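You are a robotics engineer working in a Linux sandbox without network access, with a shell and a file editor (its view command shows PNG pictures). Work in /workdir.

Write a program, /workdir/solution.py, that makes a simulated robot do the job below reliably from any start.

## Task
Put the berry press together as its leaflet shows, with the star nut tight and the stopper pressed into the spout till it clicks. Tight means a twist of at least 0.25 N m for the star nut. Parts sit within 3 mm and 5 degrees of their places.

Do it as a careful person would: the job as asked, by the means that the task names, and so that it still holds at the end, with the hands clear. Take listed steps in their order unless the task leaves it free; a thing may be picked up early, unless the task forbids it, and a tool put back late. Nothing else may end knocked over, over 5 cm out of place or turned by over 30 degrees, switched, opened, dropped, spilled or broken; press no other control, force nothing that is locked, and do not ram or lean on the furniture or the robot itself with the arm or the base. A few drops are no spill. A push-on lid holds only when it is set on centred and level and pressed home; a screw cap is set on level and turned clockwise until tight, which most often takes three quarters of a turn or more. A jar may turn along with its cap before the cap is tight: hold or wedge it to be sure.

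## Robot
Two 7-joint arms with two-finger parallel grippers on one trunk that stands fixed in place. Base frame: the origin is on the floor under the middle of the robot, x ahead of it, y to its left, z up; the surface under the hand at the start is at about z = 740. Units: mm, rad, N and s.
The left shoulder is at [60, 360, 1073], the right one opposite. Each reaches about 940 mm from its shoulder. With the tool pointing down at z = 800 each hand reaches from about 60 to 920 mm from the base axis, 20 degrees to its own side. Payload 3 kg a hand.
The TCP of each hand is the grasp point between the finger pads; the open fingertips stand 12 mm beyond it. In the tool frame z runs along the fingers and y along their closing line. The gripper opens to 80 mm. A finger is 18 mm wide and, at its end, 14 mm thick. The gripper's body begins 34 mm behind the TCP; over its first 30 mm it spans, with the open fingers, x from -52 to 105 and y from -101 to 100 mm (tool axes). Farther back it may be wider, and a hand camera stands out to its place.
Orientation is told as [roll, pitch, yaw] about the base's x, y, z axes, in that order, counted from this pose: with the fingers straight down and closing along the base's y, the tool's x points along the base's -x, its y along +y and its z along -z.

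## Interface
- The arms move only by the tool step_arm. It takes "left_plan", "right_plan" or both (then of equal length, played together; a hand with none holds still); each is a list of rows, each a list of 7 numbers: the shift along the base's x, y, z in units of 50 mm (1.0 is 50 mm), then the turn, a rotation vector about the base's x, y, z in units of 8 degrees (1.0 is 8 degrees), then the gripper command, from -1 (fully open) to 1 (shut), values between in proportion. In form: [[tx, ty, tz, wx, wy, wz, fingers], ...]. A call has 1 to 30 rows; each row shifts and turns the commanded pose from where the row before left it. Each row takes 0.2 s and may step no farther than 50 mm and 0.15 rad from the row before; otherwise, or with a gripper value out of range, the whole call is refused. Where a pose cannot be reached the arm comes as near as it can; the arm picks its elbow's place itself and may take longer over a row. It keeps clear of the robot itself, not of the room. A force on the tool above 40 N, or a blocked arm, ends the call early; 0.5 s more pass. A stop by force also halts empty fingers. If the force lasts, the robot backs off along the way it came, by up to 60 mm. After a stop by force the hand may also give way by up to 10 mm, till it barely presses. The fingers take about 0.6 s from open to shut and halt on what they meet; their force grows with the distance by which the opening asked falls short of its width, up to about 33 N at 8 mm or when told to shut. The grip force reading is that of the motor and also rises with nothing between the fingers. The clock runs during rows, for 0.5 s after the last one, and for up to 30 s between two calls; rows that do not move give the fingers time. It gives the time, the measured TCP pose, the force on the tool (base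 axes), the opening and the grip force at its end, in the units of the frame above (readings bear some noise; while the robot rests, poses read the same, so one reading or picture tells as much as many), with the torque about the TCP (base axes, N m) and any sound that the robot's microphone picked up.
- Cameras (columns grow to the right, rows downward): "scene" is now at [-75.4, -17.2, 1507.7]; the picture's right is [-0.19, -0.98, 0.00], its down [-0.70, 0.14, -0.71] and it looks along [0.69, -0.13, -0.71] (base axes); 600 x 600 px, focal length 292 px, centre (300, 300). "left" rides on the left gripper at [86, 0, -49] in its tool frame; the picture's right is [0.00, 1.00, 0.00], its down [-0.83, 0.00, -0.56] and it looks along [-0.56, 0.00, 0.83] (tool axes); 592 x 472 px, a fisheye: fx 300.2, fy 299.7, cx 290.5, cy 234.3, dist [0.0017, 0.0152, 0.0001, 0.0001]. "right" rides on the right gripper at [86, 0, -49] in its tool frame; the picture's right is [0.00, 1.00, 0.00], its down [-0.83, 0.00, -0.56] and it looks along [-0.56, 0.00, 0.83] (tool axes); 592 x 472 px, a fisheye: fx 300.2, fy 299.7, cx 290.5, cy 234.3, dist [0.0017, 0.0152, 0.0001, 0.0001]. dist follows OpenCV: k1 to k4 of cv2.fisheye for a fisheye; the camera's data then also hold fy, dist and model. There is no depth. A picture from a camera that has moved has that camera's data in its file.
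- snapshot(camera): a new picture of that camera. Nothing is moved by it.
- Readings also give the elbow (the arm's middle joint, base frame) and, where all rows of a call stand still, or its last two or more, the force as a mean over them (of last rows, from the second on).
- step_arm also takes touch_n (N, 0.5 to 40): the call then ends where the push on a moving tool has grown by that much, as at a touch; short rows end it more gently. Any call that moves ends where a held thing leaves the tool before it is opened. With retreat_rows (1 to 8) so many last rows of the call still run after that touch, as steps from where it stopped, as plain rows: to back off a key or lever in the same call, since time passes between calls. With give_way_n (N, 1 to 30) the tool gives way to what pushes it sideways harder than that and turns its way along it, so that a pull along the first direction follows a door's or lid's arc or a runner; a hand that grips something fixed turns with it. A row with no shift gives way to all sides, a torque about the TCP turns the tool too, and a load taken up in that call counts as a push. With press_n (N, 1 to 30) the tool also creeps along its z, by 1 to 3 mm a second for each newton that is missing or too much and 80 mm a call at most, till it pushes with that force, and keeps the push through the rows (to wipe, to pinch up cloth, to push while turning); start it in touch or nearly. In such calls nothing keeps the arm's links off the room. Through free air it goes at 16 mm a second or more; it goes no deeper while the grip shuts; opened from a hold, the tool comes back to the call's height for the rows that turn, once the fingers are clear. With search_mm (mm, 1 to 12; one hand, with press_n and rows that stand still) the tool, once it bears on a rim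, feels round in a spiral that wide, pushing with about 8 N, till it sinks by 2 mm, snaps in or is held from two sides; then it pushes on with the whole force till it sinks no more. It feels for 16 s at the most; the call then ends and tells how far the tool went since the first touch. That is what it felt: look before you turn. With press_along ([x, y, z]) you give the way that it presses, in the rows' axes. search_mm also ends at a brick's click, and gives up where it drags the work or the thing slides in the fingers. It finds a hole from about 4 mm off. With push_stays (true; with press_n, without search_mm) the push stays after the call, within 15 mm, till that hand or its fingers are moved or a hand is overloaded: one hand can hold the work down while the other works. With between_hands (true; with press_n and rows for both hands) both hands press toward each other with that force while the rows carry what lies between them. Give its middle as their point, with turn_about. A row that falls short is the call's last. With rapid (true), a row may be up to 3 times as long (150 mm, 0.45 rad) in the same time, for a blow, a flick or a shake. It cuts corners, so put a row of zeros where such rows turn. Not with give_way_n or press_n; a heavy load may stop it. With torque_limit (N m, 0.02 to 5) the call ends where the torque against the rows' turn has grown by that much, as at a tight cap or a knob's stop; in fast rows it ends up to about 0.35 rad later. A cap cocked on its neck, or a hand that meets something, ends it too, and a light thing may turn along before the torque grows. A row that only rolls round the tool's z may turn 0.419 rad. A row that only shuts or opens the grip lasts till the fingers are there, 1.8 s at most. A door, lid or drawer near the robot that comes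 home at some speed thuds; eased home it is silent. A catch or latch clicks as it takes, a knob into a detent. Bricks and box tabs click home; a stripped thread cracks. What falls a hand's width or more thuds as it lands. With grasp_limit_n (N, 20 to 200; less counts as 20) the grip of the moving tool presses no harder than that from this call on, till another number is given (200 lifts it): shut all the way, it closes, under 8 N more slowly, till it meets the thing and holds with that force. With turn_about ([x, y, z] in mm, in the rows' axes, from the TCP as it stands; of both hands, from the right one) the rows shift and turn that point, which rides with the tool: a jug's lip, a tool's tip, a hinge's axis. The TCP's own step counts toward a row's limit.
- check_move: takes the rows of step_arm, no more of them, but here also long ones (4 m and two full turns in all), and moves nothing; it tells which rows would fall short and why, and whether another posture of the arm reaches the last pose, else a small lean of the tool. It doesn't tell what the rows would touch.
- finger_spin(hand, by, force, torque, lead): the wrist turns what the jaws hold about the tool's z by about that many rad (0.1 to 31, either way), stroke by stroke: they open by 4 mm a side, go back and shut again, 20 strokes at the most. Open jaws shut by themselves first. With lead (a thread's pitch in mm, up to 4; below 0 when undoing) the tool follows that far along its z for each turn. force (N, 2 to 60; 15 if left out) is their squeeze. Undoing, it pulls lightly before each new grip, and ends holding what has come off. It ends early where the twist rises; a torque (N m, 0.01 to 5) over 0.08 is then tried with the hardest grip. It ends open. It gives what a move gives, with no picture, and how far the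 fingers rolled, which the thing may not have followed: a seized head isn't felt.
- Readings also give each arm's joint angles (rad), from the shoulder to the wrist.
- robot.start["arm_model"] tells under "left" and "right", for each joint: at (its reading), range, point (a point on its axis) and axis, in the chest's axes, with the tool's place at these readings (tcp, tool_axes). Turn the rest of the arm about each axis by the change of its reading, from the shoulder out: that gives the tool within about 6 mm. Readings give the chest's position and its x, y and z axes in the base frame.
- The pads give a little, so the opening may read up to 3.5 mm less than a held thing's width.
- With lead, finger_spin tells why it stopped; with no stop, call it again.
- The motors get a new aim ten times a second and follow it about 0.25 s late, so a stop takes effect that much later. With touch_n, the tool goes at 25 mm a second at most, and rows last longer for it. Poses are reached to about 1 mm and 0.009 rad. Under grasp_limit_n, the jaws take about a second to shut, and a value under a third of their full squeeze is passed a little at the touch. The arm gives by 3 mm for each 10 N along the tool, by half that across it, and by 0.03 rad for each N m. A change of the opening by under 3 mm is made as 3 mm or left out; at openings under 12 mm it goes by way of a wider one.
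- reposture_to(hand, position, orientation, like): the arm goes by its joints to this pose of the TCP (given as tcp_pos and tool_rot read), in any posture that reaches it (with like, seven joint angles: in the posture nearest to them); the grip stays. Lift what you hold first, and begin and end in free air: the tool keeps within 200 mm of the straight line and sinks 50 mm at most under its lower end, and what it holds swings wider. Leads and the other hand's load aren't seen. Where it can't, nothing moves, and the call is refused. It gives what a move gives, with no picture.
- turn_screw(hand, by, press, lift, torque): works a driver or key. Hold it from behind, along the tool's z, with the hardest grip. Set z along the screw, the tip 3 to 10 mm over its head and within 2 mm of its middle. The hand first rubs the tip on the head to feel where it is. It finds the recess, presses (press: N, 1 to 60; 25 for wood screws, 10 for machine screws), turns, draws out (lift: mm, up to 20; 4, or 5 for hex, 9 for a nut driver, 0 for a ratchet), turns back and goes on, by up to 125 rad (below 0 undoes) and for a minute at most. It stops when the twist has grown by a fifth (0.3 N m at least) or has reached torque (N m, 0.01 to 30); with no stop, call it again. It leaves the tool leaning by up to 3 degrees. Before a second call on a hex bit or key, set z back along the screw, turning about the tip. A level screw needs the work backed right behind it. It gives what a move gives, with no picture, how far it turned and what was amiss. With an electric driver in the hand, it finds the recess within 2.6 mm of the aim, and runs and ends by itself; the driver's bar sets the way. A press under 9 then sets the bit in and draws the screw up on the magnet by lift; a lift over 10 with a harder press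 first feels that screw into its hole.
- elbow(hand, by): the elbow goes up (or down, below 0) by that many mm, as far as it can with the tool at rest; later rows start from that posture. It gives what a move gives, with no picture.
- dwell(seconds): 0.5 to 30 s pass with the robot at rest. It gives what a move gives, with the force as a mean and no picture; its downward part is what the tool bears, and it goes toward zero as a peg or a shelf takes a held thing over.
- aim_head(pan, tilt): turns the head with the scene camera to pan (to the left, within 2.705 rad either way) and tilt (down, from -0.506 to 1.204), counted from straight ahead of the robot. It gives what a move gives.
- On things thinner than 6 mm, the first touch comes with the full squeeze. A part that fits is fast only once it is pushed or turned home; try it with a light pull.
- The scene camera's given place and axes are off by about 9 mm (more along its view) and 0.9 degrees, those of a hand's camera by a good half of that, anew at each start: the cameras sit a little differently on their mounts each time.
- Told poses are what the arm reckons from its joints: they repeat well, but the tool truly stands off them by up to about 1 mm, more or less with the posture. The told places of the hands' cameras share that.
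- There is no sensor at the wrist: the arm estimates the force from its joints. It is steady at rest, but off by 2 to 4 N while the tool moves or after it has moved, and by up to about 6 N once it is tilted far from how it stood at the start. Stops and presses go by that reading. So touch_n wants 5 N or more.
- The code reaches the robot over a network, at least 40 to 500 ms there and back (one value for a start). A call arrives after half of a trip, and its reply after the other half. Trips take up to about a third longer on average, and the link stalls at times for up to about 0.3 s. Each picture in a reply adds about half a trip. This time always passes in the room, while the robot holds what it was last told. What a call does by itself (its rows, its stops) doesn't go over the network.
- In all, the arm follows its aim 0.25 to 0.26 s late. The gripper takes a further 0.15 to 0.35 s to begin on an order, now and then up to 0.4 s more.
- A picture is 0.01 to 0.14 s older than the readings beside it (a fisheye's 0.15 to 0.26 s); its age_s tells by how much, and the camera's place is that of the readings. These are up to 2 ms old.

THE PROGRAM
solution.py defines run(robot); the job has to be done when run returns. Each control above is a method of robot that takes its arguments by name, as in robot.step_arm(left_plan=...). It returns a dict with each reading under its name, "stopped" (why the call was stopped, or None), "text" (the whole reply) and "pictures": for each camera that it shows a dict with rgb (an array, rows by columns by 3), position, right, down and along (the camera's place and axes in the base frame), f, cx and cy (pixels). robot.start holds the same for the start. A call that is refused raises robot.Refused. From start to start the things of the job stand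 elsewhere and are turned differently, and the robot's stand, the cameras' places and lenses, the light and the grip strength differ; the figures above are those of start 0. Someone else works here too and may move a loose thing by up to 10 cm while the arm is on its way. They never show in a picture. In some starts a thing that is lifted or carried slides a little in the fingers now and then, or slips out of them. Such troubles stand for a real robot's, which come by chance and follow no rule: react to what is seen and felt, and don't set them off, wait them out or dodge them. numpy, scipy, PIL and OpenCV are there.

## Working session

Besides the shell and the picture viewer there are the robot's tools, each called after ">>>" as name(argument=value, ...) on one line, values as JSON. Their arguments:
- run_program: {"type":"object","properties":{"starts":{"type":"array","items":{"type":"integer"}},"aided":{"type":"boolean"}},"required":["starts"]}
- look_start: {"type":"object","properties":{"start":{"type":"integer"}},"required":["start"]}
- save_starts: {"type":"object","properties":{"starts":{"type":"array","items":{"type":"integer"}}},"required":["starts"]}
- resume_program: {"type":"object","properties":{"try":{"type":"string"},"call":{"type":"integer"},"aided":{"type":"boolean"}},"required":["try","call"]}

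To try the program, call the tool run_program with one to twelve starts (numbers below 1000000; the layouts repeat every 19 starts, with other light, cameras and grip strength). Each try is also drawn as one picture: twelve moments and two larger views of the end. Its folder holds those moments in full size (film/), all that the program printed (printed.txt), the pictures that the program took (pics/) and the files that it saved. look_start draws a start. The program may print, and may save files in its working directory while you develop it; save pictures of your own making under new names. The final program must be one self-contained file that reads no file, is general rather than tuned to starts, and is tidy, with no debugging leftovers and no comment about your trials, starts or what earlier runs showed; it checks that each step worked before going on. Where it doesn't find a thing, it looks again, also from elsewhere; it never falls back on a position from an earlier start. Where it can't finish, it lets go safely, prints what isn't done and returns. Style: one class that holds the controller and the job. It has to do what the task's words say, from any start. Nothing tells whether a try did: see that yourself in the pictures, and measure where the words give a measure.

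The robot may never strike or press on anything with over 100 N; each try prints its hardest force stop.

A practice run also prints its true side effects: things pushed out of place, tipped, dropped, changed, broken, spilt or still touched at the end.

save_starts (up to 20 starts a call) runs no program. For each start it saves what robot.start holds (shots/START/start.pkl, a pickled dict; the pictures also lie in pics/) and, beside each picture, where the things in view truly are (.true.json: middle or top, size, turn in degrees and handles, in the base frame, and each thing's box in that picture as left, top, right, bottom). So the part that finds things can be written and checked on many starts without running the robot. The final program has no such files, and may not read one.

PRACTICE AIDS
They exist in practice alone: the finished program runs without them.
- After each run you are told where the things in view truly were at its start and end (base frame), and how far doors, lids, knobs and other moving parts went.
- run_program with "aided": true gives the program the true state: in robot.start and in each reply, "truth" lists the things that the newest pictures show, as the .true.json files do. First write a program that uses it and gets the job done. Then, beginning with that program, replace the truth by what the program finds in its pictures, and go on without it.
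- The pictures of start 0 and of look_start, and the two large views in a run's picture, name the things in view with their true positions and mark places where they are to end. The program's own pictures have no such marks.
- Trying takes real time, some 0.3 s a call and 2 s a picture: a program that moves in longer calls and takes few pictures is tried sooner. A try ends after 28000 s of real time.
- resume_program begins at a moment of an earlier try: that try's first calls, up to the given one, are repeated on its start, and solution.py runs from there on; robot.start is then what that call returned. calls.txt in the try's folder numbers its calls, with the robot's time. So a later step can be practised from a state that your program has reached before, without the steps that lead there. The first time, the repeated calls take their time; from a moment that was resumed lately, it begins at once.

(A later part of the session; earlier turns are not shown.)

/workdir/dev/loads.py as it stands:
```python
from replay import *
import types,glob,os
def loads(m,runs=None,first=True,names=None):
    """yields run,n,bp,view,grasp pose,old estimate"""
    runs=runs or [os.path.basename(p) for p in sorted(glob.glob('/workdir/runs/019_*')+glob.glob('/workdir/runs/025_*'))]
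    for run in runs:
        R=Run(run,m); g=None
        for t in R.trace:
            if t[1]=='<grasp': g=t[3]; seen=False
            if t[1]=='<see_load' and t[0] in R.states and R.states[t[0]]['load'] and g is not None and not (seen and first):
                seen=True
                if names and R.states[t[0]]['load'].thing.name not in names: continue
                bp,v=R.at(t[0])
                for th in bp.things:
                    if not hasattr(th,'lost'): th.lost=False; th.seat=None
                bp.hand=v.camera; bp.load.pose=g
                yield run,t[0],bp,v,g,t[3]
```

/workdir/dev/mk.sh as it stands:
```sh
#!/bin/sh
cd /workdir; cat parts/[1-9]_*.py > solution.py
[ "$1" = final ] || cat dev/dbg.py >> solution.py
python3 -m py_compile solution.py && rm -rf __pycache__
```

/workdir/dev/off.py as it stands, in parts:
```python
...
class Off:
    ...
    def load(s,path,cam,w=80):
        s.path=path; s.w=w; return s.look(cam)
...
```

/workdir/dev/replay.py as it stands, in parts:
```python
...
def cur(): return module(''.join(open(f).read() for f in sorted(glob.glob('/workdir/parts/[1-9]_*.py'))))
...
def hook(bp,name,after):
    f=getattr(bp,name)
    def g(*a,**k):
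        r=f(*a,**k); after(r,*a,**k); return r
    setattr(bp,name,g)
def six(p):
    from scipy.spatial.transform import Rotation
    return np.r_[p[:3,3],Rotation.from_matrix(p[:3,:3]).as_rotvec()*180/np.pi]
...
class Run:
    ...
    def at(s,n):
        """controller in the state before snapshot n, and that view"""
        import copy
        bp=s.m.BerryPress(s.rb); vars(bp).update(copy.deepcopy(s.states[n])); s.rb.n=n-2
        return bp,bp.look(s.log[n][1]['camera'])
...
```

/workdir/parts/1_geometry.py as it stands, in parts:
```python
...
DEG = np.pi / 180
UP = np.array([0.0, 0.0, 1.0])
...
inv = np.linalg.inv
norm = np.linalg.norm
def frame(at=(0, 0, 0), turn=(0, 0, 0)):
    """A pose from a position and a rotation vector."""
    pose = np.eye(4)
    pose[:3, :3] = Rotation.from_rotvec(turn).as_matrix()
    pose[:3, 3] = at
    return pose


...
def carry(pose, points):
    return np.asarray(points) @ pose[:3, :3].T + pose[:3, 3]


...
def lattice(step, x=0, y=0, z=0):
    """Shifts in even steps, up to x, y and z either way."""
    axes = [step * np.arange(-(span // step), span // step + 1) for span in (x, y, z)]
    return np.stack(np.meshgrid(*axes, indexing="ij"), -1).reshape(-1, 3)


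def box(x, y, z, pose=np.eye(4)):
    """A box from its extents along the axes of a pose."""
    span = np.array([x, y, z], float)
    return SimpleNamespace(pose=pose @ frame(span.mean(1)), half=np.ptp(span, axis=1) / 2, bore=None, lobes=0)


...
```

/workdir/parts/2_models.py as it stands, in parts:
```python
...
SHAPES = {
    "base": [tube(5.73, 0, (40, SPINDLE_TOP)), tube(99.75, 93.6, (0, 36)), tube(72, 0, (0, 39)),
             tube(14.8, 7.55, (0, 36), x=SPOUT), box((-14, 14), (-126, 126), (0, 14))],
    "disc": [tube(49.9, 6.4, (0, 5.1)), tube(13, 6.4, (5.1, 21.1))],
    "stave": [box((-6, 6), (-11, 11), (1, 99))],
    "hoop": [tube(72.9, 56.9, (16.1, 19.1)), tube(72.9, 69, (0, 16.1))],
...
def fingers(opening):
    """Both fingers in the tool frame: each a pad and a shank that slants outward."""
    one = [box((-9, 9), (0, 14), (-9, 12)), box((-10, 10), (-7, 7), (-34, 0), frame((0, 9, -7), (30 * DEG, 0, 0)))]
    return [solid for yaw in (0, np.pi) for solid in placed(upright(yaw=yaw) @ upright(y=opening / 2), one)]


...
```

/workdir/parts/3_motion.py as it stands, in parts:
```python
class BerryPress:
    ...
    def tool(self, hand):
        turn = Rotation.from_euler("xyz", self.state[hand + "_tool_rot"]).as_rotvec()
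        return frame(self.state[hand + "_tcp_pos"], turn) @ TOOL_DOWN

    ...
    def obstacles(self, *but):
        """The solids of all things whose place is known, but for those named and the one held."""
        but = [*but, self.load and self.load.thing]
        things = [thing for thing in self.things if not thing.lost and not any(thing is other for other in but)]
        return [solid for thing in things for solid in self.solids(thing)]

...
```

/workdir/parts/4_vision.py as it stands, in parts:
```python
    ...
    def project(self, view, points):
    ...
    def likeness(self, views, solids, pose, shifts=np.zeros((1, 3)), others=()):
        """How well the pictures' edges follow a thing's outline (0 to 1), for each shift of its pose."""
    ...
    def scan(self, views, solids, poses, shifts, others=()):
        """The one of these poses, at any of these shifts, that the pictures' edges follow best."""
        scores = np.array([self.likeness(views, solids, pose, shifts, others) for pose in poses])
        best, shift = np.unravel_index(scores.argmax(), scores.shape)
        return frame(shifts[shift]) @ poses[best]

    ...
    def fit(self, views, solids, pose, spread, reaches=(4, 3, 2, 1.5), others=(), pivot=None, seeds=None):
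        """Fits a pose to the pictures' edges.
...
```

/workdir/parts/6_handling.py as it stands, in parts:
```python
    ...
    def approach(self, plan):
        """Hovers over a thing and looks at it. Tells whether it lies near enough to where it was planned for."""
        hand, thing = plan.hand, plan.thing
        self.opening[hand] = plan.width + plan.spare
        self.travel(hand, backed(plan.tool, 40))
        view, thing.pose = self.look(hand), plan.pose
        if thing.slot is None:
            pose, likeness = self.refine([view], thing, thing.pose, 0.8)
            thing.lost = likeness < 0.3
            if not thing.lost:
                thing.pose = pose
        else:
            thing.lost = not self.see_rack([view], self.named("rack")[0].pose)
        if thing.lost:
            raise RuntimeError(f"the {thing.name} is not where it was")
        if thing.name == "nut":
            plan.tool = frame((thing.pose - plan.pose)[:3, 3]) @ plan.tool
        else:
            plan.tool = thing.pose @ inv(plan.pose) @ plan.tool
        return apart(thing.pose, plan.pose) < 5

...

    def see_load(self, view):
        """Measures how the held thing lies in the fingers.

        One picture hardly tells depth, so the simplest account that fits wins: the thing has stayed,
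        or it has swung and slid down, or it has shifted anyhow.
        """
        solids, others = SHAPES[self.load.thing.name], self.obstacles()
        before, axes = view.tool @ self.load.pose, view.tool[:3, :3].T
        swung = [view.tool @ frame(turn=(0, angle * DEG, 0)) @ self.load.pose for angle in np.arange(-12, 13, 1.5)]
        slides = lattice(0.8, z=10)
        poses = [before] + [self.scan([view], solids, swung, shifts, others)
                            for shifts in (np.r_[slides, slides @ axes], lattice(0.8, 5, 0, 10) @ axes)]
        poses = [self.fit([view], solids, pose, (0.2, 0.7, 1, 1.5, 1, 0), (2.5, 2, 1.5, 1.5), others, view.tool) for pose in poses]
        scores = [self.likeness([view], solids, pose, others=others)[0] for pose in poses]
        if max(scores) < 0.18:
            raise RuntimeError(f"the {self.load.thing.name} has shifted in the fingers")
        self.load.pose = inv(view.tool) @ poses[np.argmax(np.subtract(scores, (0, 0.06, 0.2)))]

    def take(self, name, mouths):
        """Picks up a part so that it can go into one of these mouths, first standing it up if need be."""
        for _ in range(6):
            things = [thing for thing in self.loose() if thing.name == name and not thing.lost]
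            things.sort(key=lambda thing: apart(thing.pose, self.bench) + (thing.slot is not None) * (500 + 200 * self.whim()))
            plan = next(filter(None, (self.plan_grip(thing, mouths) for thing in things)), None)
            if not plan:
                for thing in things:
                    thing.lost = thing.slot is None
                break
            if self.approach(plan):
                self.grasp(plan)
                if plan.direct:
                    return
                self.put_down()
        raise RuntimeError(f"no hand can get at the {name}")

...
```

View /workdir/view/a.png

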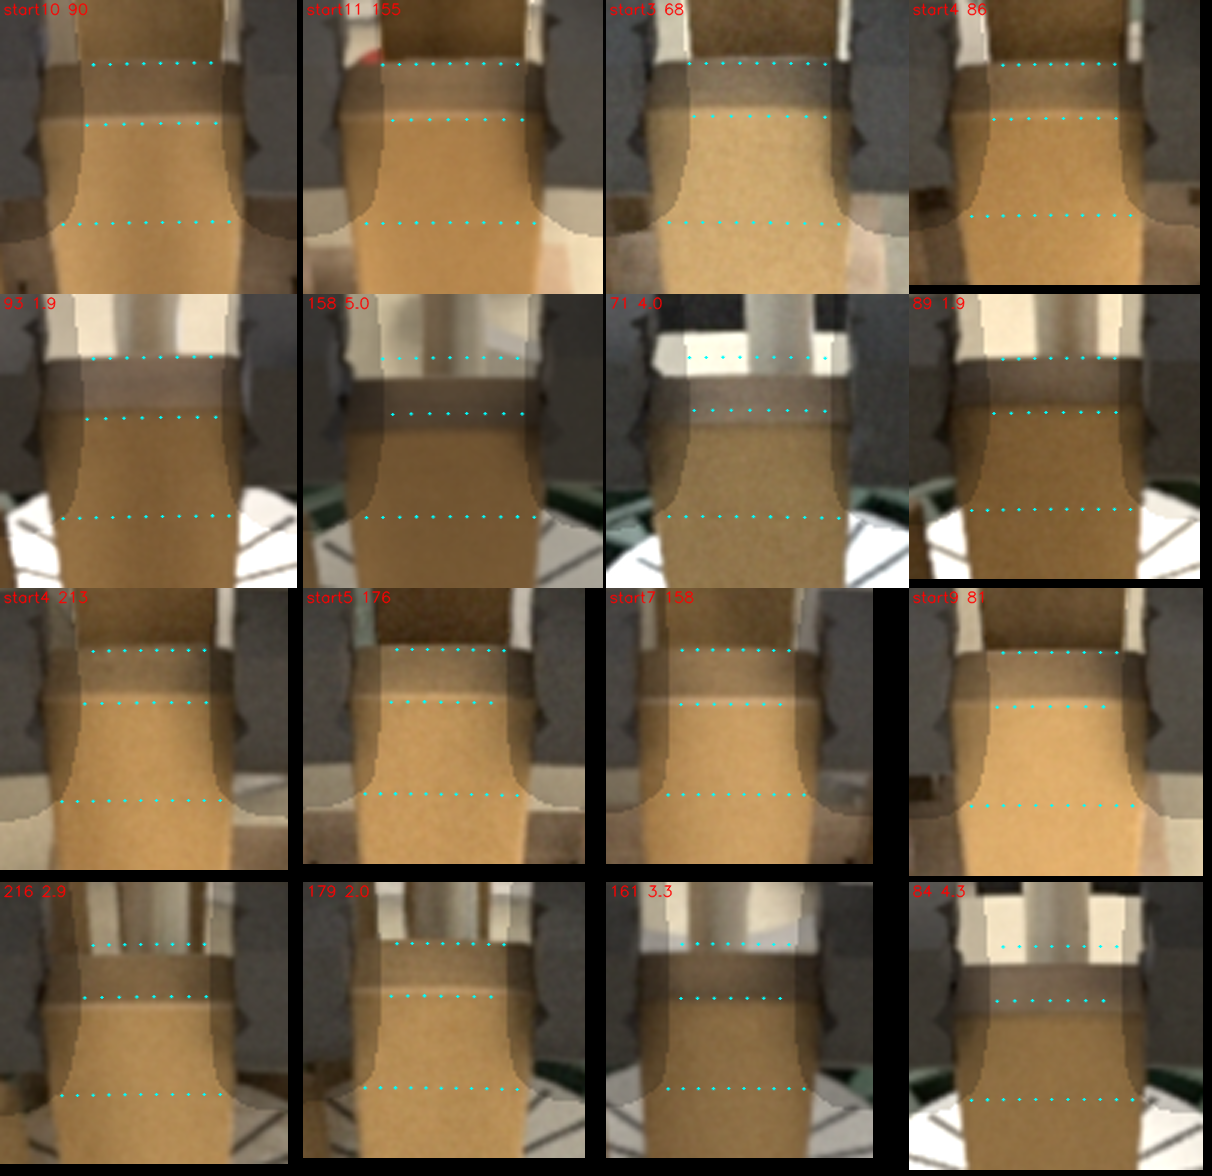

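```bash
cd /workdir; python3 - <<'EOF'
p='parts/6_handling.py'; s=open(p).read()
a=s.index('    def see_load(self, view):'); b=s.index('    def take(self')
s=s[:a]+'''    def see_load(self, view):
        """Measures how the held thing lies in the fingers.

        One picture hardly tells depth, so the simplest account that fits wins: the thing has slid
        as far as its edges at the fingers show, or it has swung as well, or it has shifted anyhow.
        """
        solids, others, axes = SHAPES[self.load.thing.name], self.obstacles(), view.tool[:3, :3].T
        row = int(self.project(view, carry(view.tool, 24 * UP))[1])
        close = SimpleNamespace(**{**vars(view), "mask": view.mask * (np.arange(len(view.mask)) > row)[:, None]})
        slides = np.r_[lattice(0.4, z=10) @ axes, lattice(0.4, z=10)]
        scores = self.likeness([close], solids, view.tool @ self.load.pose, slides, others) - norm(slides, axis=1) / 40
        slid = inv(view.tool) @ frame(slides[scores.argmax()]) @ view.tool @ self.load.pose
        swung = [view.tool @ frame(turn=(0, angle * DEG, 0)) @ slid for angle in np.arange(-12, 13)]
        poses = [self.scan([view], solids, swung, lattice(1, reach, 0, reach) @ axes, others) for reach in (0, 5)]
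        poses = [self.fit([view], solids, pose, (0.3, 0.7, 0.3, 1.5, 1, 0), (3, 3, 2, 1.5, 1.5), others, view.tool)
                 for pose in (view.tool @ slid, *poses)]
        scores = [self.likeness([view], solids, pose, others=others)[0] for pose in poses]
        if max(scores) < 0.18:
            raise RuntimeError(f"the {self.load.thing.name} has shifted in the fingers")
        self.load.pose = inv(view.tool) @ poses[np.argmax(np.subtract(scores, (0, 0.04, 0.2)))]

'''+s[b:]
open(p,'w').write(s)
EOF
cd dev; cat > w11.py <<'EOF'
from loads import *
m=cur(); out={}
for run,n,bp,v,g,old in loads(m):
    sc=[]; hook(bp,'likeness',lambda r,*a,**k: sc.append(round(float(r[0]),2)) if len(r)==1 else None)
    try: bp.see_load(v)
    except RuntimeError as e: print(run,n,e); continue
    p=bp.load.pose; name=bp.load.thing.name; d=(p@m.inv(g)); sc=sc[-3:]
    out.setdefault(name,[]).append([*six(d),max(sc[:2])]); k=np.argmax(np.subtract(sc,(0,.04,.2)))
    if abs(d[2,3])>0.8 or k==2 or m.norm((p-old)[:3,3])>1.2 or max(sc)<.3: print(run[2:],n,name,sc,k,'d',six(d)[:5].round(1),'new-old',(p-old)[:3,3].round(1))
for k,o in out.items(): o=np.array(o); print(k,len(o),np.median(o,0),o.std(0))
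EOF
time python3 w11.py
```

```text
9_start10 93 stave [0.64, 0.64, 0.69] 0 d [-0.3  0.1 -0.1  0.1  0.6] new-old [ 1.3  0.  -1.9]
9_start10 208 stave [0.51, 0.51, 0.64] 0 d [-0.2  0.4 -0.9  0.8  0.8] new-old [ 1.6 -0.  -2.5]
9_start10 272 stave [0.68, 0.68, 0.69] 0 d [-0.2  0.3 -0.3  0.3  0.6] new-old [-1.3 -0.3 -0.3]
9_start10 295 stave [0.75, 0.75, 0.76] 0 d [-0.2  0.3 -0.3  0.4  0.4] new-old [-1.3  0.  -0.3]
9_start10 326 stave [0.54, 0.54, 0.6] 0 d [-0.3  0.1 -0.1  0.1  0.7] new-old [ 1.4 -0.  -2.1]
9_start11 71 stave [0.6, 0.57, 0.68] 0 d [-0.2  0.4 -0.4  0.5  0.7] new-old [ 1.4  0.  -1.9]
9_start11 158 stave [0.54, 0.54, 0.56] 0 d [-0.1  0.6  2.6 -0.1  0.7] new-old [-1.5  0.1 -2.5]
9_start11 209 stave [0.62, 0.62, 0.7] 0 d [-0.3  0.5 -0.9  0.7  0.7] new-old [ 1.   0.  -0.9]
9_start11 227 stave [0.62, 0.61, 0.7] 0 d [-0.1  0.4  0.9  0.1  0.7] new-old [ 1.5 -0.  -2.1]
9_start11 245 stave [0.69, 0.69, 0.7] 0 d [-0.2  0.6 -0.8  0.8  0.7] new-old [ 0.9 -0.  -0.8]
9_start11 284 stave [0.72, 0.72, 0.76] 0 d [-0.1  0.3  2.4  0.2  0.8] new-old [ 1.1 -0.  -1.2]
9_start11 304 stave [0.51, 0.51, 0.58] 0 d [-0.3  0.2 -0.2  0.2  0.7] new-old [ 1.4 -0.  -1.9]
9_start2 184 stave [0.59, 0.59, 0.65] 0 d [-0.1 -0.  -1.1 -0.2  0.8] new-old [ 1.1  0.1 -1.1]
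9_start2 202 stave [0.65, 0.65, 0.7] 0 d [-0.3 -0.2 -0.8 -0.3  0.9] new-old [ 0.9  0.  -0.8]
9_start2 220 stave [0.61, 0.61, 0.65] 0 d [-0.2 -0.  -0.8 -0.1  0.9] new-old [ 0.9  0.1 -0.8]
9_start2 262 stave [0.8, 0.8, 0.8] 0 d [-0.3  0.  -0.1  0.   0.3] new-old [ 1.2  0.3 -1.7]
9_start3 71 stave [0.64, 0.64, 0.68] 0 d [-0.1  0.2  2.4 -0.1  0.4] new-old [ 1.2  0.1 -1.6]
9_start3 243 stave [0.64, 0.64, 0.73] 0 d [-0.3  0.3 -0.8  0.4  0.4] new-old [ 0.9  0.  -0.8]
9_start3 261 stave [0.75, 0.75, 0.77] 0 d [-0.3  0.1  1.9 -0.2  0.7] new-old [ 1.1 -0.  -1.3]
9_start4 71 stave [0.63, 0.63, 0.69] 0 d [-0.3 -0.  -0.2 -0.2  0.7] new-old [ 1.4  0.  -2.1]
9_start4 89 stave [0.58, 0.58, 0.69] 0 d [-0.2  0.1 -0.4  0.1  0.9] new-old [ 1.7 -0.6 -2.2]
9_start4 171 stave [0.58, 0.58, 0.64] 0 d [-0.3  0.2 -0.3  0.2  0.8] new-old [ 1.5 -0.1 -2.1]
9_start4 216 stave [0.64, 0.64, 0.69] 0 d [-0.1 -0.1  1.1  0.   0.7] new-old [ 1.4 -0.1 -1.8]
9_start5 92 stave [0.58, 0.58, 0.66] 0 d [-0.2 -0.1 -0.4 -0.1  0.6] new-old [ 1.8 -0.4 -2.5]
9_start5 161 stave [0.53, 0.54, 0.66] 0 d [-0.1  0.1 -0.3 -0.1  0.6] new-old [ 2.  -0.  -2.9]
9_start5 179 stave [0.63, 0.63, 0.75] 0 d [-0.2 -0.2 -0.5 -0.3  0.5] new-old [ 1.7 -0.1 -2.5]
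9_start5 197 stave [0.64, 0.64, 0.74] 0 d [-0.2 -0.2 -0.2 -0.3  0.5] new-old [ 1.4 -0.  -2.1]
9_start5 274 stave [0.54, 0.54, 0.61] 0 d [-0.1 -0.1 -0.1 -0.2  0.9] new-old [ 1.4  0.  -1.6]
9_start6 92 stave [0.59, 0.58, 0.66] 0 d [-0.2  0.3 -0.4  0.5  0.8] new-old [ 1.2 -0.3 -1.8]
9_start6 266 stave [0.76, 0.76, 0.74] 0 d [-0.2 -0.2 -0.3 -0.2  0.6] new-old [-1.1  0.3 -0.3]
9_start7 74 stave [0.61, 0.58, 0.66] 0 d [-0.2  0.4 -0.1  0.4  0.9] new-old [ 1.4 -0.  -2. ]
9_start7 140 stave [0.53, 0.5, 0.63] 0 d [-0.3  0.6 -0.2  0.5  0.9] new-old [ 1.5  0.1 -2.1]
9_start7 161 stave [0.58, 0.58, 0.65] 0 d [-0.1  0.1  0.9  0.   1.1] new-old [ 1.6  0.  -2.3]
9_start7 257 stave [0.81, 0.81, 0.8] 0 d [-0.2 -0.1  2.1 -0.1  0.5] new-old [ 1.5  0.1 -2.3]
9_start7 278 stave [0.61, 0.61, 0.66] 0 d [-0.2  0.3 -0.9  0.5  0.6] new-old [ 0.9  0.  -0.9]
9_start8 71 stave [0.6, 0.6, 0.66] 0 d [-0.2  0.2 -0.1  0.3  0.8] new-old [ 1.6  0.  -2.3]
9_start8 161 stave [0.53, 0.53, 0.6] 0 d [-0.1  0.6 -0.8  0.6  0.9] new-old [ 0.9  0.  -0.8]
9_start8 179 stave [0.6, 0.6, 0.66] 0 d [-0.2  0.1 -0.8 -0.   1. ] new-old [ 1.   0.1 -0.8]
9_start9 84 stave [0.61, 0.61, 0.65] 0 d [-0.1  0.2  2.4  0.3  0.5] new-old [ 1.5 -0.3 -1.9]
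9_start9 148 stave [0.53, 0.53, 0.59] 0 d [-0.1  0.3  1.7  0.5  0.8] new-old [ 1.5 -0.3 -2.1]
5_start0 469 spacer [0.79, 0.79, 0.79] 0 d [ 0.5  0.1 -0.7  0.  -0.1] new-old [ 1.2  0.5 -0.7]
5_start0 540 stopper [0.35, 0.35, 0.41] 0 d [-0.1 -0.1 -0.7 -0.4  0.4] new-old [-3.2 -0.1  1.8]
5_start5 367 hoop [0.62, 0.72, 0.77] 1 d [ 1.8 -0.1 -1.9  0.3 -2.1] new-old [ 1.3 -0.  -2. ]
disc 12 [ 0.08 -0.01 -0.11 -0.05  0.03  0.    0.66] [0.1  0.03 0.2  0.04 0.12 0.   0.03]
stave 130 [-0.2   0.14 -0.24  0.12  0.76 -0.    0.6 ] [0.1  0.27 0.66 0.35 0.26 0.   0.07]
hoop 6 [ 0.11 -0.11 -0.4  -0.05 -0.04 -0.    0.57] [0.64 0.14 0.64 0.13 0.8  0.   0.09]
plunger 4 [ 0.11  0.02 -0.29  0.01  0.09  0.    0.64] [0.04 0.12 0.06 0.24 0.15 0.   0.04]
spacer 7 [ 0.37  0.06 -0.28  0.01 -0.11  0.    0.63] [0.15 0.07 0.2  0.21 0.06 0.   0.06]
washer 3 [-0.06 -0.    0.06 -0.04  0.28  0.    0.62] [0.02 0.03 0.01 0.12 0.14 0.   0.02]
nut 4 [-0.08 -0.04  0.09  0.02  0.48  0.    0.64] [0.03 0.1  0.08 0.1  0.08 0.   0.03]
stopper 4 [ 0.02 -0.14 -0.29 -0.21 -0.85 -0.    0.32] [0.09 0.13 0.25 0.25 0.64 0.   0.05]
real	2m0.687s
user	1m59.839s
sys	0m0.448s
```

```bash
cd /workdir/dev; cat > w12.py <<'EOF'
from loads import *
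import sys
m=cur(); top,hw,bot=map(float,sys.argv[1:4]); m.SHAPES['stave']=so=[m.box((-6,6),(-hw,hw),(bot,top))]
out=[]
for run in ('019_start10','019_start4','019_start5','019_start7','025_start5'):
  R=Run(run,m)
  for _,n,bp,v,g,old in loads(m,[run],names=['stave']):
    k=[t[0] for t in R.trace if t[1]=='<grasp' and t[0]<n][-1]; k=max(x for x in R.states if x<=k); b0,v0=R.at(k)
    g2=m.inv(v0.tool)@b0.fit([v0],so,v0.tool@g,(1,1,0,0,0,2),others=bp.obstacles()); bp.load.pose=g2
    sc=[]; hook(bp,'likeness',lambda r,*a,**k: sc.append(round(float(r[0]),2)) if len(r)==1 else None)
    bp.see_load(v); p=bp.load.pose; sc=sc[-3:]
    out.append([(g2-g)[0,3],*six(p@m.inv(g2))[:5],sc[0],sc[2]-sc[0],(p-g)[0,3]])
o=np.array(out); print(sys.argv[1:],len(o),np.median(o,0),np.median(abs(o-np.median(o,0)),0)*1.5)
EOF
(python3 w12.py 99 11 1; python3 w12.py 99.7 11 1) & (python3 w12.py 99.7 10.9 1;  python3 w12.py 100 10.9 0.5); wait
```

```text
['99.7', '10.9', '1'] 56 [-0.18 -0.04  0.03  0.41  0.03  0.61  0.62  0.04  0.9 ] [0.33 0.07 0.45 0.34 0.54 0.19 0.06 0.03 0.58]
['99', '11', '1'] 56 [-0.91 -0.09  0.04  0.17  0.02  1.14  0.61  0.05  0.97] [0.54 0.08 0.37 0.26 0.52 0.18 0.06 0.03 0.53]
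['99.7', '11', '1'] 56 [-0.43 -0.12  0.05  0.6   0.02  0.72  0.6   0.06  0.69] [0.09 0.07 0.38 0.28 0.5  0.19 0.06 0.03 0.46]
['100', '10.9', '0.5'] 56 [ 0.04 -0.05  0.05  0.66  0.01  0.28  0.62  0.03  0.45] [0.12 0.08 0.42 0.29 0.5  0.2  0.05 0.03 0.4 ]
```

```bash
cd /workdir; sed -i 's/"stave": \[box((-6, 6), (-11, 11), (1, 99))\]/"stave": [box((-6, 6), (-10.9, 10.9), (1, 99.7))]/' parts/2_models.py; grep -n '"stave": \[box' parts/2_models.py; dev/mk.sh
```

```text
16:    "stave": [box((-6, 6), (-10.9, 10.9), (1, 99.7))],
```

>>> run_program(starts=[1,2,3,4,6,7,8,9,10,11])

```text
start 1: the program ran to its end; ended at 1032 s after 593 calls; force stops 0; side effects: none; picture: runs/026_start1/film.png
truly, at the start (base frame, mm): oak stave middle [633.0, 443.0, 796.0], turned -88.0 degrees; oak stave middle [634.0, 403.0, 796.0], turned -88.0 degrees; oak stave middle [636.0, 363.0, 796.0], turned -88.0 degrees; oak stave middle [638.0, 323.0, 796.0], turned -88.0 degrees; oak stave middle [675.0, 444.0, 796.0], turned -88.0 degrees; oak stave middle [676.0, 404.0, 796.0], turned -88.0 degrees; oak stave middle [678.0, 364.0, 796.0], turned -88.0 degrees; oak stave middle [680.0, 324.0, 796.0], turned -88.0 degrees; oak stave middle [717.0, 446.0, 796.0], turned -88.0 degrees; oak stave middle [718.0, 406.0, 796.0], turned -88.0 degrees; oak stave middle [720.0, 366.0, 796.0], turned -88.0 degrees; oak stave middle [722.0, 326.0, 796.0], turned -88.0 degrees; drain disc middle [490.0, -250.0, 750.0], turned 38.0 degrees; beech plunger middle [699.0, -322.0, 766.0], turned -19.0 degrees; basket hoop middle [666.0, -80.0, 749.0], turned -85.0 degrees; walnut spacer middle [432.0, 29.0, 751.0], turned -150.0 degrees
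truly, at the end (base frame, mm): oak stave middle [662.0, 170.0, 812.0], turned 121.0 degrees; oak stave middle [558.0, 170.0, 812.0], turned -120.0 degrees; oak stave middle [610.0, 80.0, 812.0], turned 180.0 degrees; oak stave middle [581.0, 89.0, 812.0], turned -30.0 degrees; oak stave middle [610.0, 200.0, 812.0], turned 180.0 degrees; oak stave middle [670.0, 140.0, 812.0], turned 90.0 degrees; oak stave middle [550.0, 140.0, 812.0], turned -90.0 degrees; oak stave middle [558.0, 110.0, 812.0], turned -60.0 degrees; oak stave middle [641.0, 192.0, 812.0], turned 150.0 degrees; oak stave middle [580.0, 192.0, 812.0], turned -150.0 degrees; oak stave middle [662.0, 110.0, 812.0], turned 60.0 degrees; oak stave middle [640.0, 88.0, 812.0], turned -150.0 degrees; drain disc middle [610.0, 140.0, 790.0], turned 68.0 degrees; beech plunger middle [610.0, 140.0, 827.0], turned 11.0 degrees; basket hoop middle [610.0, 140.0, 856.0], turned -86.0 degrees; walnut spacer middle [611.0, 140.0, 864.0], turned -120.0 degrees
Trouble: the stave slipped out of the fingers.
Trouble: the fingers missed the stave.
The press is put together.

start 2: the program ran to its end; ended at 1107 s after 537 calls; force stops 0; side effects: none; picture: runs/026_start2/film.png
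truly, at the start (base frame, mm): oak stave middle [496.0, 408.0, 796.0], turned -78.0 degrees; oak stave middle [504.0, 369.0, 796.0], turned -78.0 degrees; oak stave middle [512.0, 330.0, 796.0], turned -78.0 degrees; oak stave middle [521.0, 291.0, 796.0], turned -78.0 degrees; oak stave middle [537.0, 417.0, 796.0], turned -78.0 degrees; oak stave middle [545.0, 378.0, 796.0], turned -78.0 degrees; oak stave middle [554.0, 339.0, 796.0], turned -78.0 degrees; oak stave middle [562.0, 299.0, 796.0], turned -78.0 degrees; oak stave middle [578.0, 426.0, 796.0], turned -78.0 degrees; oak stave middle [586.0, 386.0, 796.0], turned -78.0 degrees; oak stave middle [595.0, 347.0, 796.0], turned -78.0 degrees; oak stave middle [603.0, 308.0, 796.0], turned -78.0 degrees; drain disc middle [597.0, -101.0, 750.0], turned -104.0 degrees; beech plunger middle [366.0, -174.0, 766.0], turned -50.0 degrees; basket hoop middle [547.0, -284.0, 749.0], turned -178.0 degrees; walnut spacer middle [627.0, 0.0, 751.0], turned -87.0 degrees
truly, at the end (base frame, mm): oak stave middle [480.0, 141.0, 812.0], turned -150.0 degrees; oak stave middle [570.0, 90.0, 812.0], turned 89.0 degrees; oak stave middle [458.0, 60.0, 812.0], turned -61.0 degrees; oak stave middle [510.0, 30.0, 812.0], turned -180.0 degrees; oak stave middle [540.0, 141.0, 812.0], turned 150.0 degrees; oak stave middle [458.0, 120.0, 812.0], turned -121.0 degrees; oak stave middle [562.0, 60.0, 812.0], turned 60.0 degrees; oak stave middle [480.0, 38.0, 812.0], turned -31.0 degrees; oak stave middle [510.0, 150.0, 812.0], turned 180.0 degrees; oak stave middle [562.0, 120.0, 812.0], turned 120.0 degrees; oak stave middle [450.0, 90.0, 812.0], turned -90.0 degrees; oak stave middle [540.0, 38.0, 812.0], turned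 -150.0 degrees; drain disc middle [510.0, 90.0, 790.0], turned -75.0 degrees; beech plunger middle [510.0, 90.0, 827.0], turned -34.0 degrees; basket hoop middle [510.0, 90.0, 856.0], turned -163.0 degrees; walnut spacer middle [510.0, 89.0, 864.0], turned -164.0 degrees
Trouble: the left arm fell short of its aim.
The press is put together.

start 3: the program ran to its end; ended at 1204 s after 597 calls; force stops 0; side effects: none; picture: runs/026_start3/film.png
truly, at the start (base frame, mm): oak stave middle [531.0, 445.0, 796.0], turned -117.0 degrees; oak stave middle [513.0, 410.0, 796.0], turned -117.0 degrees; oak stave middle [494.0, 374.0, 796.0], turned -117.0 degrees; oak stave middle [476.0, 339.0, 796.0], turned -117.0 degrees; oak stave middle [568.0, 426.0, 796.0], turned -117.0 degrees; oak stave middle [550.0, 390.0, 796.0], turned -117.0 degrees; oak stave middle [532.0, 355.0, 796.0], turned -117.0 degrees; oak stave middle [513.0, 319.0, 796.0], turned -117.0 degrees; oak stave middle [606.0, 407.0, 796.0], turned -117.0 degrees; oak stave middle [587.0, 371.0, 796.0], turned -117.0 degrees; oak stave middle [569.0, 336.0, 796.0], turned -117.0 degrees; oak stave middle [551.0, 300.0, 796.0], turned -117.0 degrees; drain disc middle [348.0, 23.0, 750.0], turned 140.0 degrees; beech plunger middle [400.0, -227.0, 766.0], turned 121.0 degrees; basket hoop middle [607.0, -113.0, 749.0], turned -73.0 degrees; walnut spacer middle [679.0, 135.0, 751.0], turned 88.0 degrees
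truly, at the end (base frame, mm): oak stave middle [510.0, 200.0, 812.0], turned 180.0 degrees; oak stave middle [562.0, 170.0, 812.0], turned 120.0 degrees; oak stave middle [450.0, 140.0, 812.0], turned -90.0 degrees; oak stave middle [540.0, 89.0, 812.0], turned -150.0 degrees; oak stave middle [540.0, 192.0, 812.0], turned 150.0 degrees; oak stave middle [458.0, 170.0, 812.0], turned -120.0 degrees; oak stave middle [562.0, 110.0, 812.0], turned 60.0 degrees; oak stave middle [480.0, 88.0, 812.0], turned -30.0 degrees; oak stave middle [480.0, 192.0, 812.0], turned -150.0 degrees; oak stave middle [570.0, 140.0, 812.0], turned 90.0 degrees; oak stave middle [459.0, 110.0, 812.0], turned -59.0 degrees; oak stave middle [510.0, 80.0, 812.0], turned 180.0 degrees; drain disc middle [510.0, 140.0, 790.0], turned 133.0 degrees; beech plunger middle [510.0, 140.0, 827.0], turned 151.0 degrees; basket hoop middle [510.0, 140.0, 856.0], turned -74.0 degrees; walnut spacer middle [509.0, 140.0, 864.0], turned 103.0 degrees
Trouble: the disc slipped out of the fingers.
The press is put together.

start 4: the program ran to its end; ended at 940 s after 563 calls; force stops 0; side effects: none; picture: runs/026_start4/film.png
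truly, at the start (base frame, mm): oak stave middle [648.0, 280.0, 796.0], turned -112.0 degrees; oak stave middle [633.0, 243.0, 796.0], turned -112.0 degrees; oak stave middle [618.0, 206.0, 796.0], turned -112.0 degrees; oak stave middle [603.0, 169.0, 796.0], turned -112.0 degrees; oak stave middle [687.0, 264.0, 796.0], turned -112.0 degrees; oak stave middle [672.0, 227.0, 796.0], turned -112.0 degrees; oak stave middle [657.0, 190.0, 796.0], turned -112.0 degrees; oak stave middle [642.0, 153.0, 796.0], turned -112.0 degrees; oak stave middle [726.0, 248.0, 796.0], turned -112.0 degrees; oak stave middle [711.0, 211.0, 796.0], turned -112.0 degrees; oak stave middle [696.0, 174.0, 796.0], turned -112.0 degrees; oak stave middle [681.0, 137.0, 796.0], turned -112.0 degrees; drain disc middle [416.0, -103.0, 750.0], turned -163.0 degrees; beech plunger middle [470.0, -312.0, 766.0], turned 137.0 degrees; basket hoop middle [670.0, -243.0, 749.0], turned -5.0 degrees; walnut spacer middle [567.0, -469.0, 751.0], turned -27.0 degrees
truly, at the end (base frame, mm): oak stave middle [560.0, 50.0, 812.0], turned 180.0 degrees; oak stave middle [620.0, -10.0, 812.0], turned 91.0 degrees; oak stave middle [500.0, -10.0, 812.0], turned -89.0 degrees; oak stave middle [560.0, -70.0, 812.0], turned 180.0 degrees; oak stave middle [612.0, 20.0, 812.0], turned 120.0 degrees; oak stave middle [508.0, 20.0, 812.0], turned -120.0 degrees; oak stave middle [590.0, -62.0, 812.0], turned 30.0 degrees; oak stave middle [530.0, -62.0, 812.0], turned -30.0 degrees; oak stave middle [590.0, 42.0, 812.0], turned 150.0 degrees; oak stave middle [530.0, 42.0, 812.0], turned -150.0 degrees; oak stave middle [612.0, -41.0, 812.0], turned 60.0 degrees; oak stave middle [508.0, -40.0, 812.0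], turned -60.0 degrees; drain disc middle [560.0, -10.0, 790.0], turned -178.0 degrees; beech plunger middle [560.0, -10.0, 827.0], turned 152.0 degrees; basket hoop middle [560.0, -11.0, 856.0], turned 38.0 degrees; walnut spacer middle [560.0, -10.0, 886.0], turned 18.0 degrees
The press is put together.

start 6: the program ran to its end; ended at 1115 s after 564 calls; force stops 0; side effects: none; picture: runs/026_start6/film.png
truly, at the start (base frame, mm): oak stave middle [486.0, 379.0, 796.0], turned -95.0 degrees; oak stave middle [483.0, 339.0, 796.0], turned -95.0 degrees; oak stave middle [479.0, 299.0, 796.0], turned -95.0 degrees; oak stave middle [475.0, 259.0, 796.0], turned -95.0 degrees; oak stave middle [528.0, 375.0, 796.0], turned -95.0 degrees; oak stave middle [524.0, 335.0, 796.0], turned -95.0 degrees; oak stave middle [521.0, 295.0, 796.0], turned -95.0 degrees; oak stave middle [517.0, 256.0, 796.0], turned -95.0 degrees; oak stave middle [570.0, 371.0, 796.0], turned -95.0 degrees; oak stave middle [566.0, 332.0, 796.0], turned -95.0 degrees; oak stave middle [563.0, 292.0, 796.0], turned -95.0 degrees; oak stave middle [559.0, 252.0, 796.0], turned -95.0 degrees; drain disc middle [321.0, -72.0, 750.0], turned -101.0 degrees; beech plunger middle [384.0, -226.0, 766.0], turned 167.0 degrees; basket hoop middle [599.0, -186.0, 749.0], turned -21.0 degrees; walnut spacer middle [747.0, -347.0, 751.0], turned 39.0 degrees
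truly, at the end (base frame, mm): oak stave middle [510.0, 100.0, 812.0], turned -180.0 degrees; oak stave middle [562.0, 70.0, 812.0], turned 120.0 degrees; oak stave middle [450.0, 40.0, 812.0], turned -90.0 degrees; oak stave middle [540.0, -12.0, 812.0], turned 30.0 degrees; oak stave middle [480.0, 92.0, 812.0], turned -150.0 degrees; oak stave middle [570.0, 40.0, 812.0], turned 90.0 degrees; oak stave middle [458.0, 10.0, 812.0], turned -60.0 degrees; oak stave middle [510.0, -20.0, 812.0], turned 180.0 degrees; oak stave middle [540.0, 92.0, 812.0], turned 150.0 degrees; oak stave middle [458.0, 70.0, 812.0], turned -120.0 degrees; oak stave middle [562.0, 10.0, 812.0], turned 60.0 degrees; oak stave middle [480.0, -12.0, 812.0], turned -29.0 degrees; drain disc middle [510.0, 40.0, 790.0], turned -101.0 degrees; beech plunger middle [510.0, 40.0, 827.0], turned -163.0 degrees; basket hoop middle [509.0, 39.0, 856.0], turned 22.0 degrees; walnut spacer middle [510.0, 40.0, 864.0], turned 54.0 degrees
The press is put together.

start 7: the program ran to its end; ended at 979 s after 555 calls; force stops 0; side effects: none; picture: runs/026_start7/film.png
truly, at the start (base frame, mm): oak stave middle [520.0, 289.0, 796.0], turned -70.0 degrees; oak stave middle [534.0, 251.0, 796.0], turned -70.0 degrees; oak stave middle [548.0, 214.0, 796.0], turned -70.0 degrees; oak stave middle [561.0, 176.0, 796.0], turned -70.0 degrees; oak stave middle [560.0, 303.0, 796.0], turned -70.0 degrees; oak stave middle [573.0, 266.0, 796.0], turned -70.0 degrees; oak stave middle [587.0, 228.0, 796.0], turned -70.0 degrees; oak stave middle [601.0, 190.0, 796.0], turned -70.0 degrees; oak stave middle [599.0, 317.0, 796.0], turned -70.0 degrees; oak stave middle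 [613.0, 280.0, 796.0], turned -70.0 degrees; oak stave middle [627.0, 242.0, 796.0], turned -70.0 degrees; oak stave middle [640.0, 205.0, 796.0], turned -70.0 degrees; drain disc middle [341.0, -138.0, 750.0], turned 135.0 degrees; beech plunger middle [356.0, -298.0, 766.0], turned 119.0 degrees; basket hoop middle [566.0, -147.0, 749.0], turned -82.0 degrees; walnut spacer middle [599.0, -395.0, 751.0], turned -95.0 degrees
truly, at the end (base frame, mm): oak stave middle [430.0, 92.0, 812.0], turned -150.0 degrees; oak stave middle [400.0, 40.0, 812.0], turned -90.0 degrees; oak stave middle [408.0, 9.0, 812.0], turned -60.0 degrees; oak stave middle [430.0, -13.0, 812.0], turned -30.0 degrees; oak stave middle [460.0, 100.0, 812.0], turned -180.0 degrees; oak stave middle [512.0, 10.0, 812.0], turned 60.0 degrees; oak stave middle [490.0, -12.0, 812.0], turned 30.0 degrees; oak stave middle [460.0, -20.0, 812.0], turned 180.0 degrees; oak stave middle [490.0, 92.0, 812.0], turned 150.0 degrees; oak stave middle [512.0, 70.0, 812.0], turned 120.0 degrees; oak stave middle [520.0, 40.0, 812.0], turned 90.0 degrees; oak stave middle [408.0, 70.0, 812.0], turned -120.0 degrees; drain disc middle [460.0, 40.0, 790.0], turned 135.0 degrees; beech plunger middle [460.0, 39.0, 827.0], turned 149.0 degrees; basket hoop middle [460.0, 40.0, 856.0], turned -23.0 degrees; walnut spacer middle [460.0, 39.0, 886.0], turned -50.0 degrees
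Trouble: the left arm fell short of its aim.
The press is put together.

start 8: the program ran to its end; ended at 1046 s after 578 calls; force stops 0; side effects: none; picture: runs/026_start8/film.png
truly, at the start (base frame, mm): oak stave middle [528.0, 390.0, 796.0], turned -87.0 degrees; oak stave middle [530.0, 350.0, 796.0], turned -87.0 degrees; oak stave middle [532.0, 310.0, 796.0], turned -87.0 degrees; oak stave middle [535.0, 270.0, 796.0], turned -87.0 degrees; oak stave middle [569.0, 393.0, 796.0], turned -87.0 degrees; oak stave middle [572.0, 353.0, 796.0], turned -87.0 degrees; oak stave middle [574.0, 313.0, 796.0], turned -87.0 degrees; oak stave middle [577.0, 273.0, 796.0], turned -87.0 degrees; oak stave middle [611.0, 395.0, 796.0], turned -87.0 degrees; oak stave middle [614.0, 355.0, 796.0], turned -87.0 degrees; oak stave middle [616.0, 315.0, 796.0], turned -87.0 degrees; oak stave middle [619.0, 275.0, 796.0], turned -87.0 degrees; drain disc middle [382.0, -182.0, 750.0], turned -133.0 degrees; beech plunger middle [397.0, -415.0, 766.0], turned -10.0 degrees; basket hoop middle [562.0, -218.0, 749.0], turned -74.0 degrees; walnut spacer middle [641.0, -374.0, 751.0], turned 14.0 degrees
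truly, at the end (base frame, mm): oak stave middle [480.0, 92.0, 812.0], turned -150.0 degrees; oak stave middle [570.0, 40.0, 812.0], turned 90.0 degrees; oak stave middle [458.0, 10.0, 812.0], turned -60.0 degrees; oak stave middle [510.0, -19.0, 812.0], turned 180.0 degrees; oak stave middle [540.0, 92.0, 812.0], turned 149.0 degrees; oak stave middle [458.0, 70.0, 812.0], turned -120.0 degrees; oak stave middle [562.0, 10.0, 812.0], turned 60.0 degrees; oak stave middle [480.0, -12.0, 812.0], turned -30.0 degrees; oak stave middle [510.0, 100.0, 812.0], turned -180.0 degrees; oak stave middle [562.0, 70.0, 812.0], turned 120.0 degrees; oak stave middle [450.0, 40.0, 812.0], turned -90.0 degrees; oak stave middle [540.0, -12.0, 812.0], turned 30.0 degrees; drain disc middle [510.0, 40.0, 790.0], turned -116.0 degrees; beech plunger middle [510.0, 40.0, 827.0], turned 50.0 degrees; basket hoop middle [509.0, 39.0, 856.0], turned -60.0 degrees; walnut spacer middle [510.0, 40.0, 864.0], turned -69.0 degrees
Trouble: the spacer is not where it was.
Trouble: the left arm fell short of its aim.
The press is put together.

start 9: the program ran to its end; ended at 1060 s after 567 calls; force stops 0; side effects: none; picture: runs/026_start9/film.png
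truly, at the start (base frame, mm): oak stave middle [517.0, 314.0, 796.0], turned -92.0 degrees; oak stave middle [516.0, 274.0, 796.0], turned -92.0 degrees; oak stave middle [514.0, 234.0, 796.0], turned -92.0 degrees; oak stave middle [513.0, 194.0, 796.0], turned -92.0 degrees; oak stave middle [559.0, 312.0, 796.0], turned -92.0 degrees; oak stave middle [558.0, 272.0, 796.0], turned -92.0 degrees; oak stave middle [556.0, 232.0, 796.0], turned -92.0 degrees; oak stave middle [555.0, 192.0, 796.0], turned -92.0 degrees; oak stave middle [601.0, 311.0, 796.0], turned -92.0 degrees; oak stave middle [600.0, 271.0, 796.0], turned -92.0 degrees; oak stave middle [598.0, 231.0, 796.0], turned -92.0 degrees; oak stave middle [597.0, 191.0, 796.0], turned -92.0 degrees; drain disc middle [398.0, -163.0, 750.0], turned 117.0 degrees; beech plunger middle [644.0, -429.0, 766.0], turned -170.0 degrees; basket hoop middle [680.0, -234.0, 749.0], turned 10.0 degrees; walnut spacer middle [863.0, -317.0, 751.0], turned 29.0 degrees
truly, at the end (base frame, mm): oak stave middle [560.0, 50.0, 812.0], turned 180.0 degrees; oak stave middle [508.0, 20.0, 812.0], turned -120.0 degrees; oak stave middle [620.0, -10.0, 812.0], turned 90.0 degrees; oak stave middle [530.0, -62.0, 812.0], turned -30.0 degrees; oak stave middle [590.0, 42.0, 812.0], turned 150.0 degrees; oak stave middle [500.0, -10.0, 812.0], turned -91.0 degrees; oak stave middle [612.0, -40.0, 812.0], turned 60.0 degrees; oak stave middle [560.0, -69.0, 812.0], turned 180.0 degrees; oak stave middle [530.0, 42.0, 812.0], turned -150.0 degrees; oak stave middle [612.0, 20.0, 812.0], turned 120.0 degrees; oak stave middle [508.0, -40.0, 812.0], turned -60.0 degrees; oak stave middle [590.0, -62.0, 812.0], turned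 30.0 degrees; drain disc middle [560.0, -10.0, 790.0], turned 116.0 degrees; beech plunger middle [560.0, -11.0, 827.0], turned -125.0 degrees; basket hoop middle [560.0, -10.0, 856.0], turned 84.0 degrees; walnut spacer middle [560.0, -10.0, 886.0], turned 14.0 degrees
Trouble: the spacer slipped out of the fingers.
The press is put together.

start 10: the program ran to its end; ended at 1027 s after 562 calls; force stops 0; side effects: none; picture: runs/026_start10/film.png
truly, at the start (base frame, mm): oak stave middle [490.0, 459.0, 796.0], turned -65.0 degrees; oak stave middle [506.0, 423.0, 796.0], turned -65.0 degrees; oak stave middle [523.0, 387.0, 796.0], turned -65.0 degrees; oak stave middle [540.0, 350.0, 796.0], turned -65.0 degrees; oak stave middle [528.0, 477.0, 796.0], turned -65.0 degrees; oak stave middle [545.0, 440.0, 796.0], turned -65.0 degrees; oak stave middle [561.0, 404.0, 796.0], turned -65.0 degrees; oak stave middle [578.0, 368.0, 796.0], turned -65.0 degrees; oak stave middle [566.0, 494.0, 796.0], turned -65.0 degrees; oak stave middle [583.0, 458.0, 796.0], turned -65.0 degrees; oak stave middle [599.0, 422.0, 796.0], turned -65.0 degrees; oak stave middle [616.0, 385.0, 796.0], turned -65.0 degrees; drain disc middle [316.0, 12.0, 750.0], turned 139.0 degrees; beech plunger middle [378.0, -130.0, 766.0], turned -89.0 degrees; basket hoop middle [549.0, -50.0, 749.0], turned 79.0 degrees; walnut spacer middle [581.0, -279.0, 751.0], turned -50.0 degrees
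truly, at the end (base frame, mm): oak stave middle [430.0, 192.0, 812.0], turned -150.0 degrees; oak stave middle [400.0, 140.0, 812.0], turned -90.0 degrees; oak stave middle [460.0, 81.0, 812.0], turned -180.0 degrees; oak stave middle [430.0, 88.0, 812.0], turned -30.0 degrees; oak stave middle [460.0, 200.0, 812.0], turned 180.0 degrees; oak stave middle [408.0, 170.0, 812.0], turned -120.0 degrees; oak stave middle [490.0, 88.0, 812.0], turned -150.0 degrees; oak stave middle [408.0, 110.0, 812.0], turned -60.0 degrees; oak stave middle [490.0, 192.0, 812.0], turned 150.0 degrees; oak stave middle [512.0, 170.0, 812.0], turned 120.0 degrees; oak stave middle [520.0, 140.0, 812.0], turned 89.0 degrees; oak stave middle [512.0, 110.0, 812.0], turned 60.0 degrees; drain disc middle [460.0, 139.0, 790.0], turned 152.0 degrees; beech plunger middle [460.0, 140.0, 827.0], turned -89.0 degrees; basket hoop middle [460.0, 139.0, 856.0], turned 122.0 degrees; walnut spacer middle [460.0, 139.0, 886.0], turned -21.0 degrees
The press is put together.

start 11: the program ran to its end; ended at 1240 s after 606 calls; force stops 0; side effects: none; picture: runs/026_start11/film.png
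truly, at the start (base frame, mm): oak stave middle [535.0, 240.0, 796.0], turned -100.0 degrees; oak stave middle [528.0, 200.0, 796.0], turned -100.0 degrees; oak stave middle [521.0, 161.0, 796.0], turned -100.0 degrees; oak stave middle [514.0, 122.0, 796.0], turned -100.0 degrees; oak stave middle [577.0, 232.0, 796.0], turned -100.0 degrees; oak stave middle [569.0, 193.0, 796.0], turned -100.0 degrees; oak stave middle [562.0, 154.0, 796.0], turned -100.0 degrees; oak stave middle [555.0, 114.0, 796.0], turned -100.0 degrees; oak stave middle [618.0, 225.0, 796.0], turned -100.0 degrees; oak stave middle [611.0, 185.0, 796.0], turned -100.0 degrees; oak stave middle [604.0, 146.0, 796.0], turned -100.0 degrees; oak stave middle [596.0, 107.0, 796.0], turned -100.0 degrees; drain disc middle [456.0, -267.0, 750.0], turned -155.0 degrees; beech plunger middle [421.0, -440.0, 766.0], turned -125.0 degrees; basket hoop middle [633.0, -348.0, 749.0], turned -97.0 degrees; walnut spacer middle [776.0, -386.0, 751.0], turned -161.0 degrees
truly, at the end (base frame, mm): oak stave middle [560.0, -51.0, 812.0], turned 180.0 degrees; oak stave middle [612.0, -80.0, 812.0], turned 120.0 degrees; oak stave middle [500.0, -110.0, 812.0], turned -90.0 degrees; oak stave middle [590.0, -162.0, 812.0], turned 30.0 degrees; oak stave middle [590.0, -58.0, 812.0], turned 150.0 degrees; oak stave middle [508.0, -80.0, 812.0], turned -120.0 degrees; oak stave middle [612.0, -140.0, 812.0], turned 61.0 degrees; oak stave middle [530.0, -162.0, 812.0], turned -30.0 degrees; oak stave middle [530.0, -58.0, 812.0], turned -148.0 degrees; oak stave middle [620.0, -110.0, 812.0], turned 90.0 degrees; oak stave middle [508.0, -140.0, 812.0], turned -59.0 degrees; oak stave middle [560.0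, -170.0, 812.0], turned 180.0 degrees; drain disc middle [560.0, -110.0, 790.0], turned -140.0 degrees; beech plunger middle [560.0, -110.0, 827.0], turned -80.0 degrees; basket hoop middle [559.0, -111.0, 856.0], turned -68.0 degrees; walnut spacer middle [560.0, -111.0, 886.0], turned -146.0 degrees
Trouble: the fingers cannot get on top of the stopper.
Trouble: the left arm fell short of its aim.
Trouble: the left arm fell short of its aim.
Trouble: the left arm fell short of its aim.
Trouble: the left arm fell short of its aim.
Trouble: the left arm fell short of its aim.
Trouble: the left arm fell short of its aim.
Trouble: the left arm fell short of its aim.
Trouble: the left arm fell short of its aim.
Trouble: the left arm fell short of its aim.
Not done: stopper.
```

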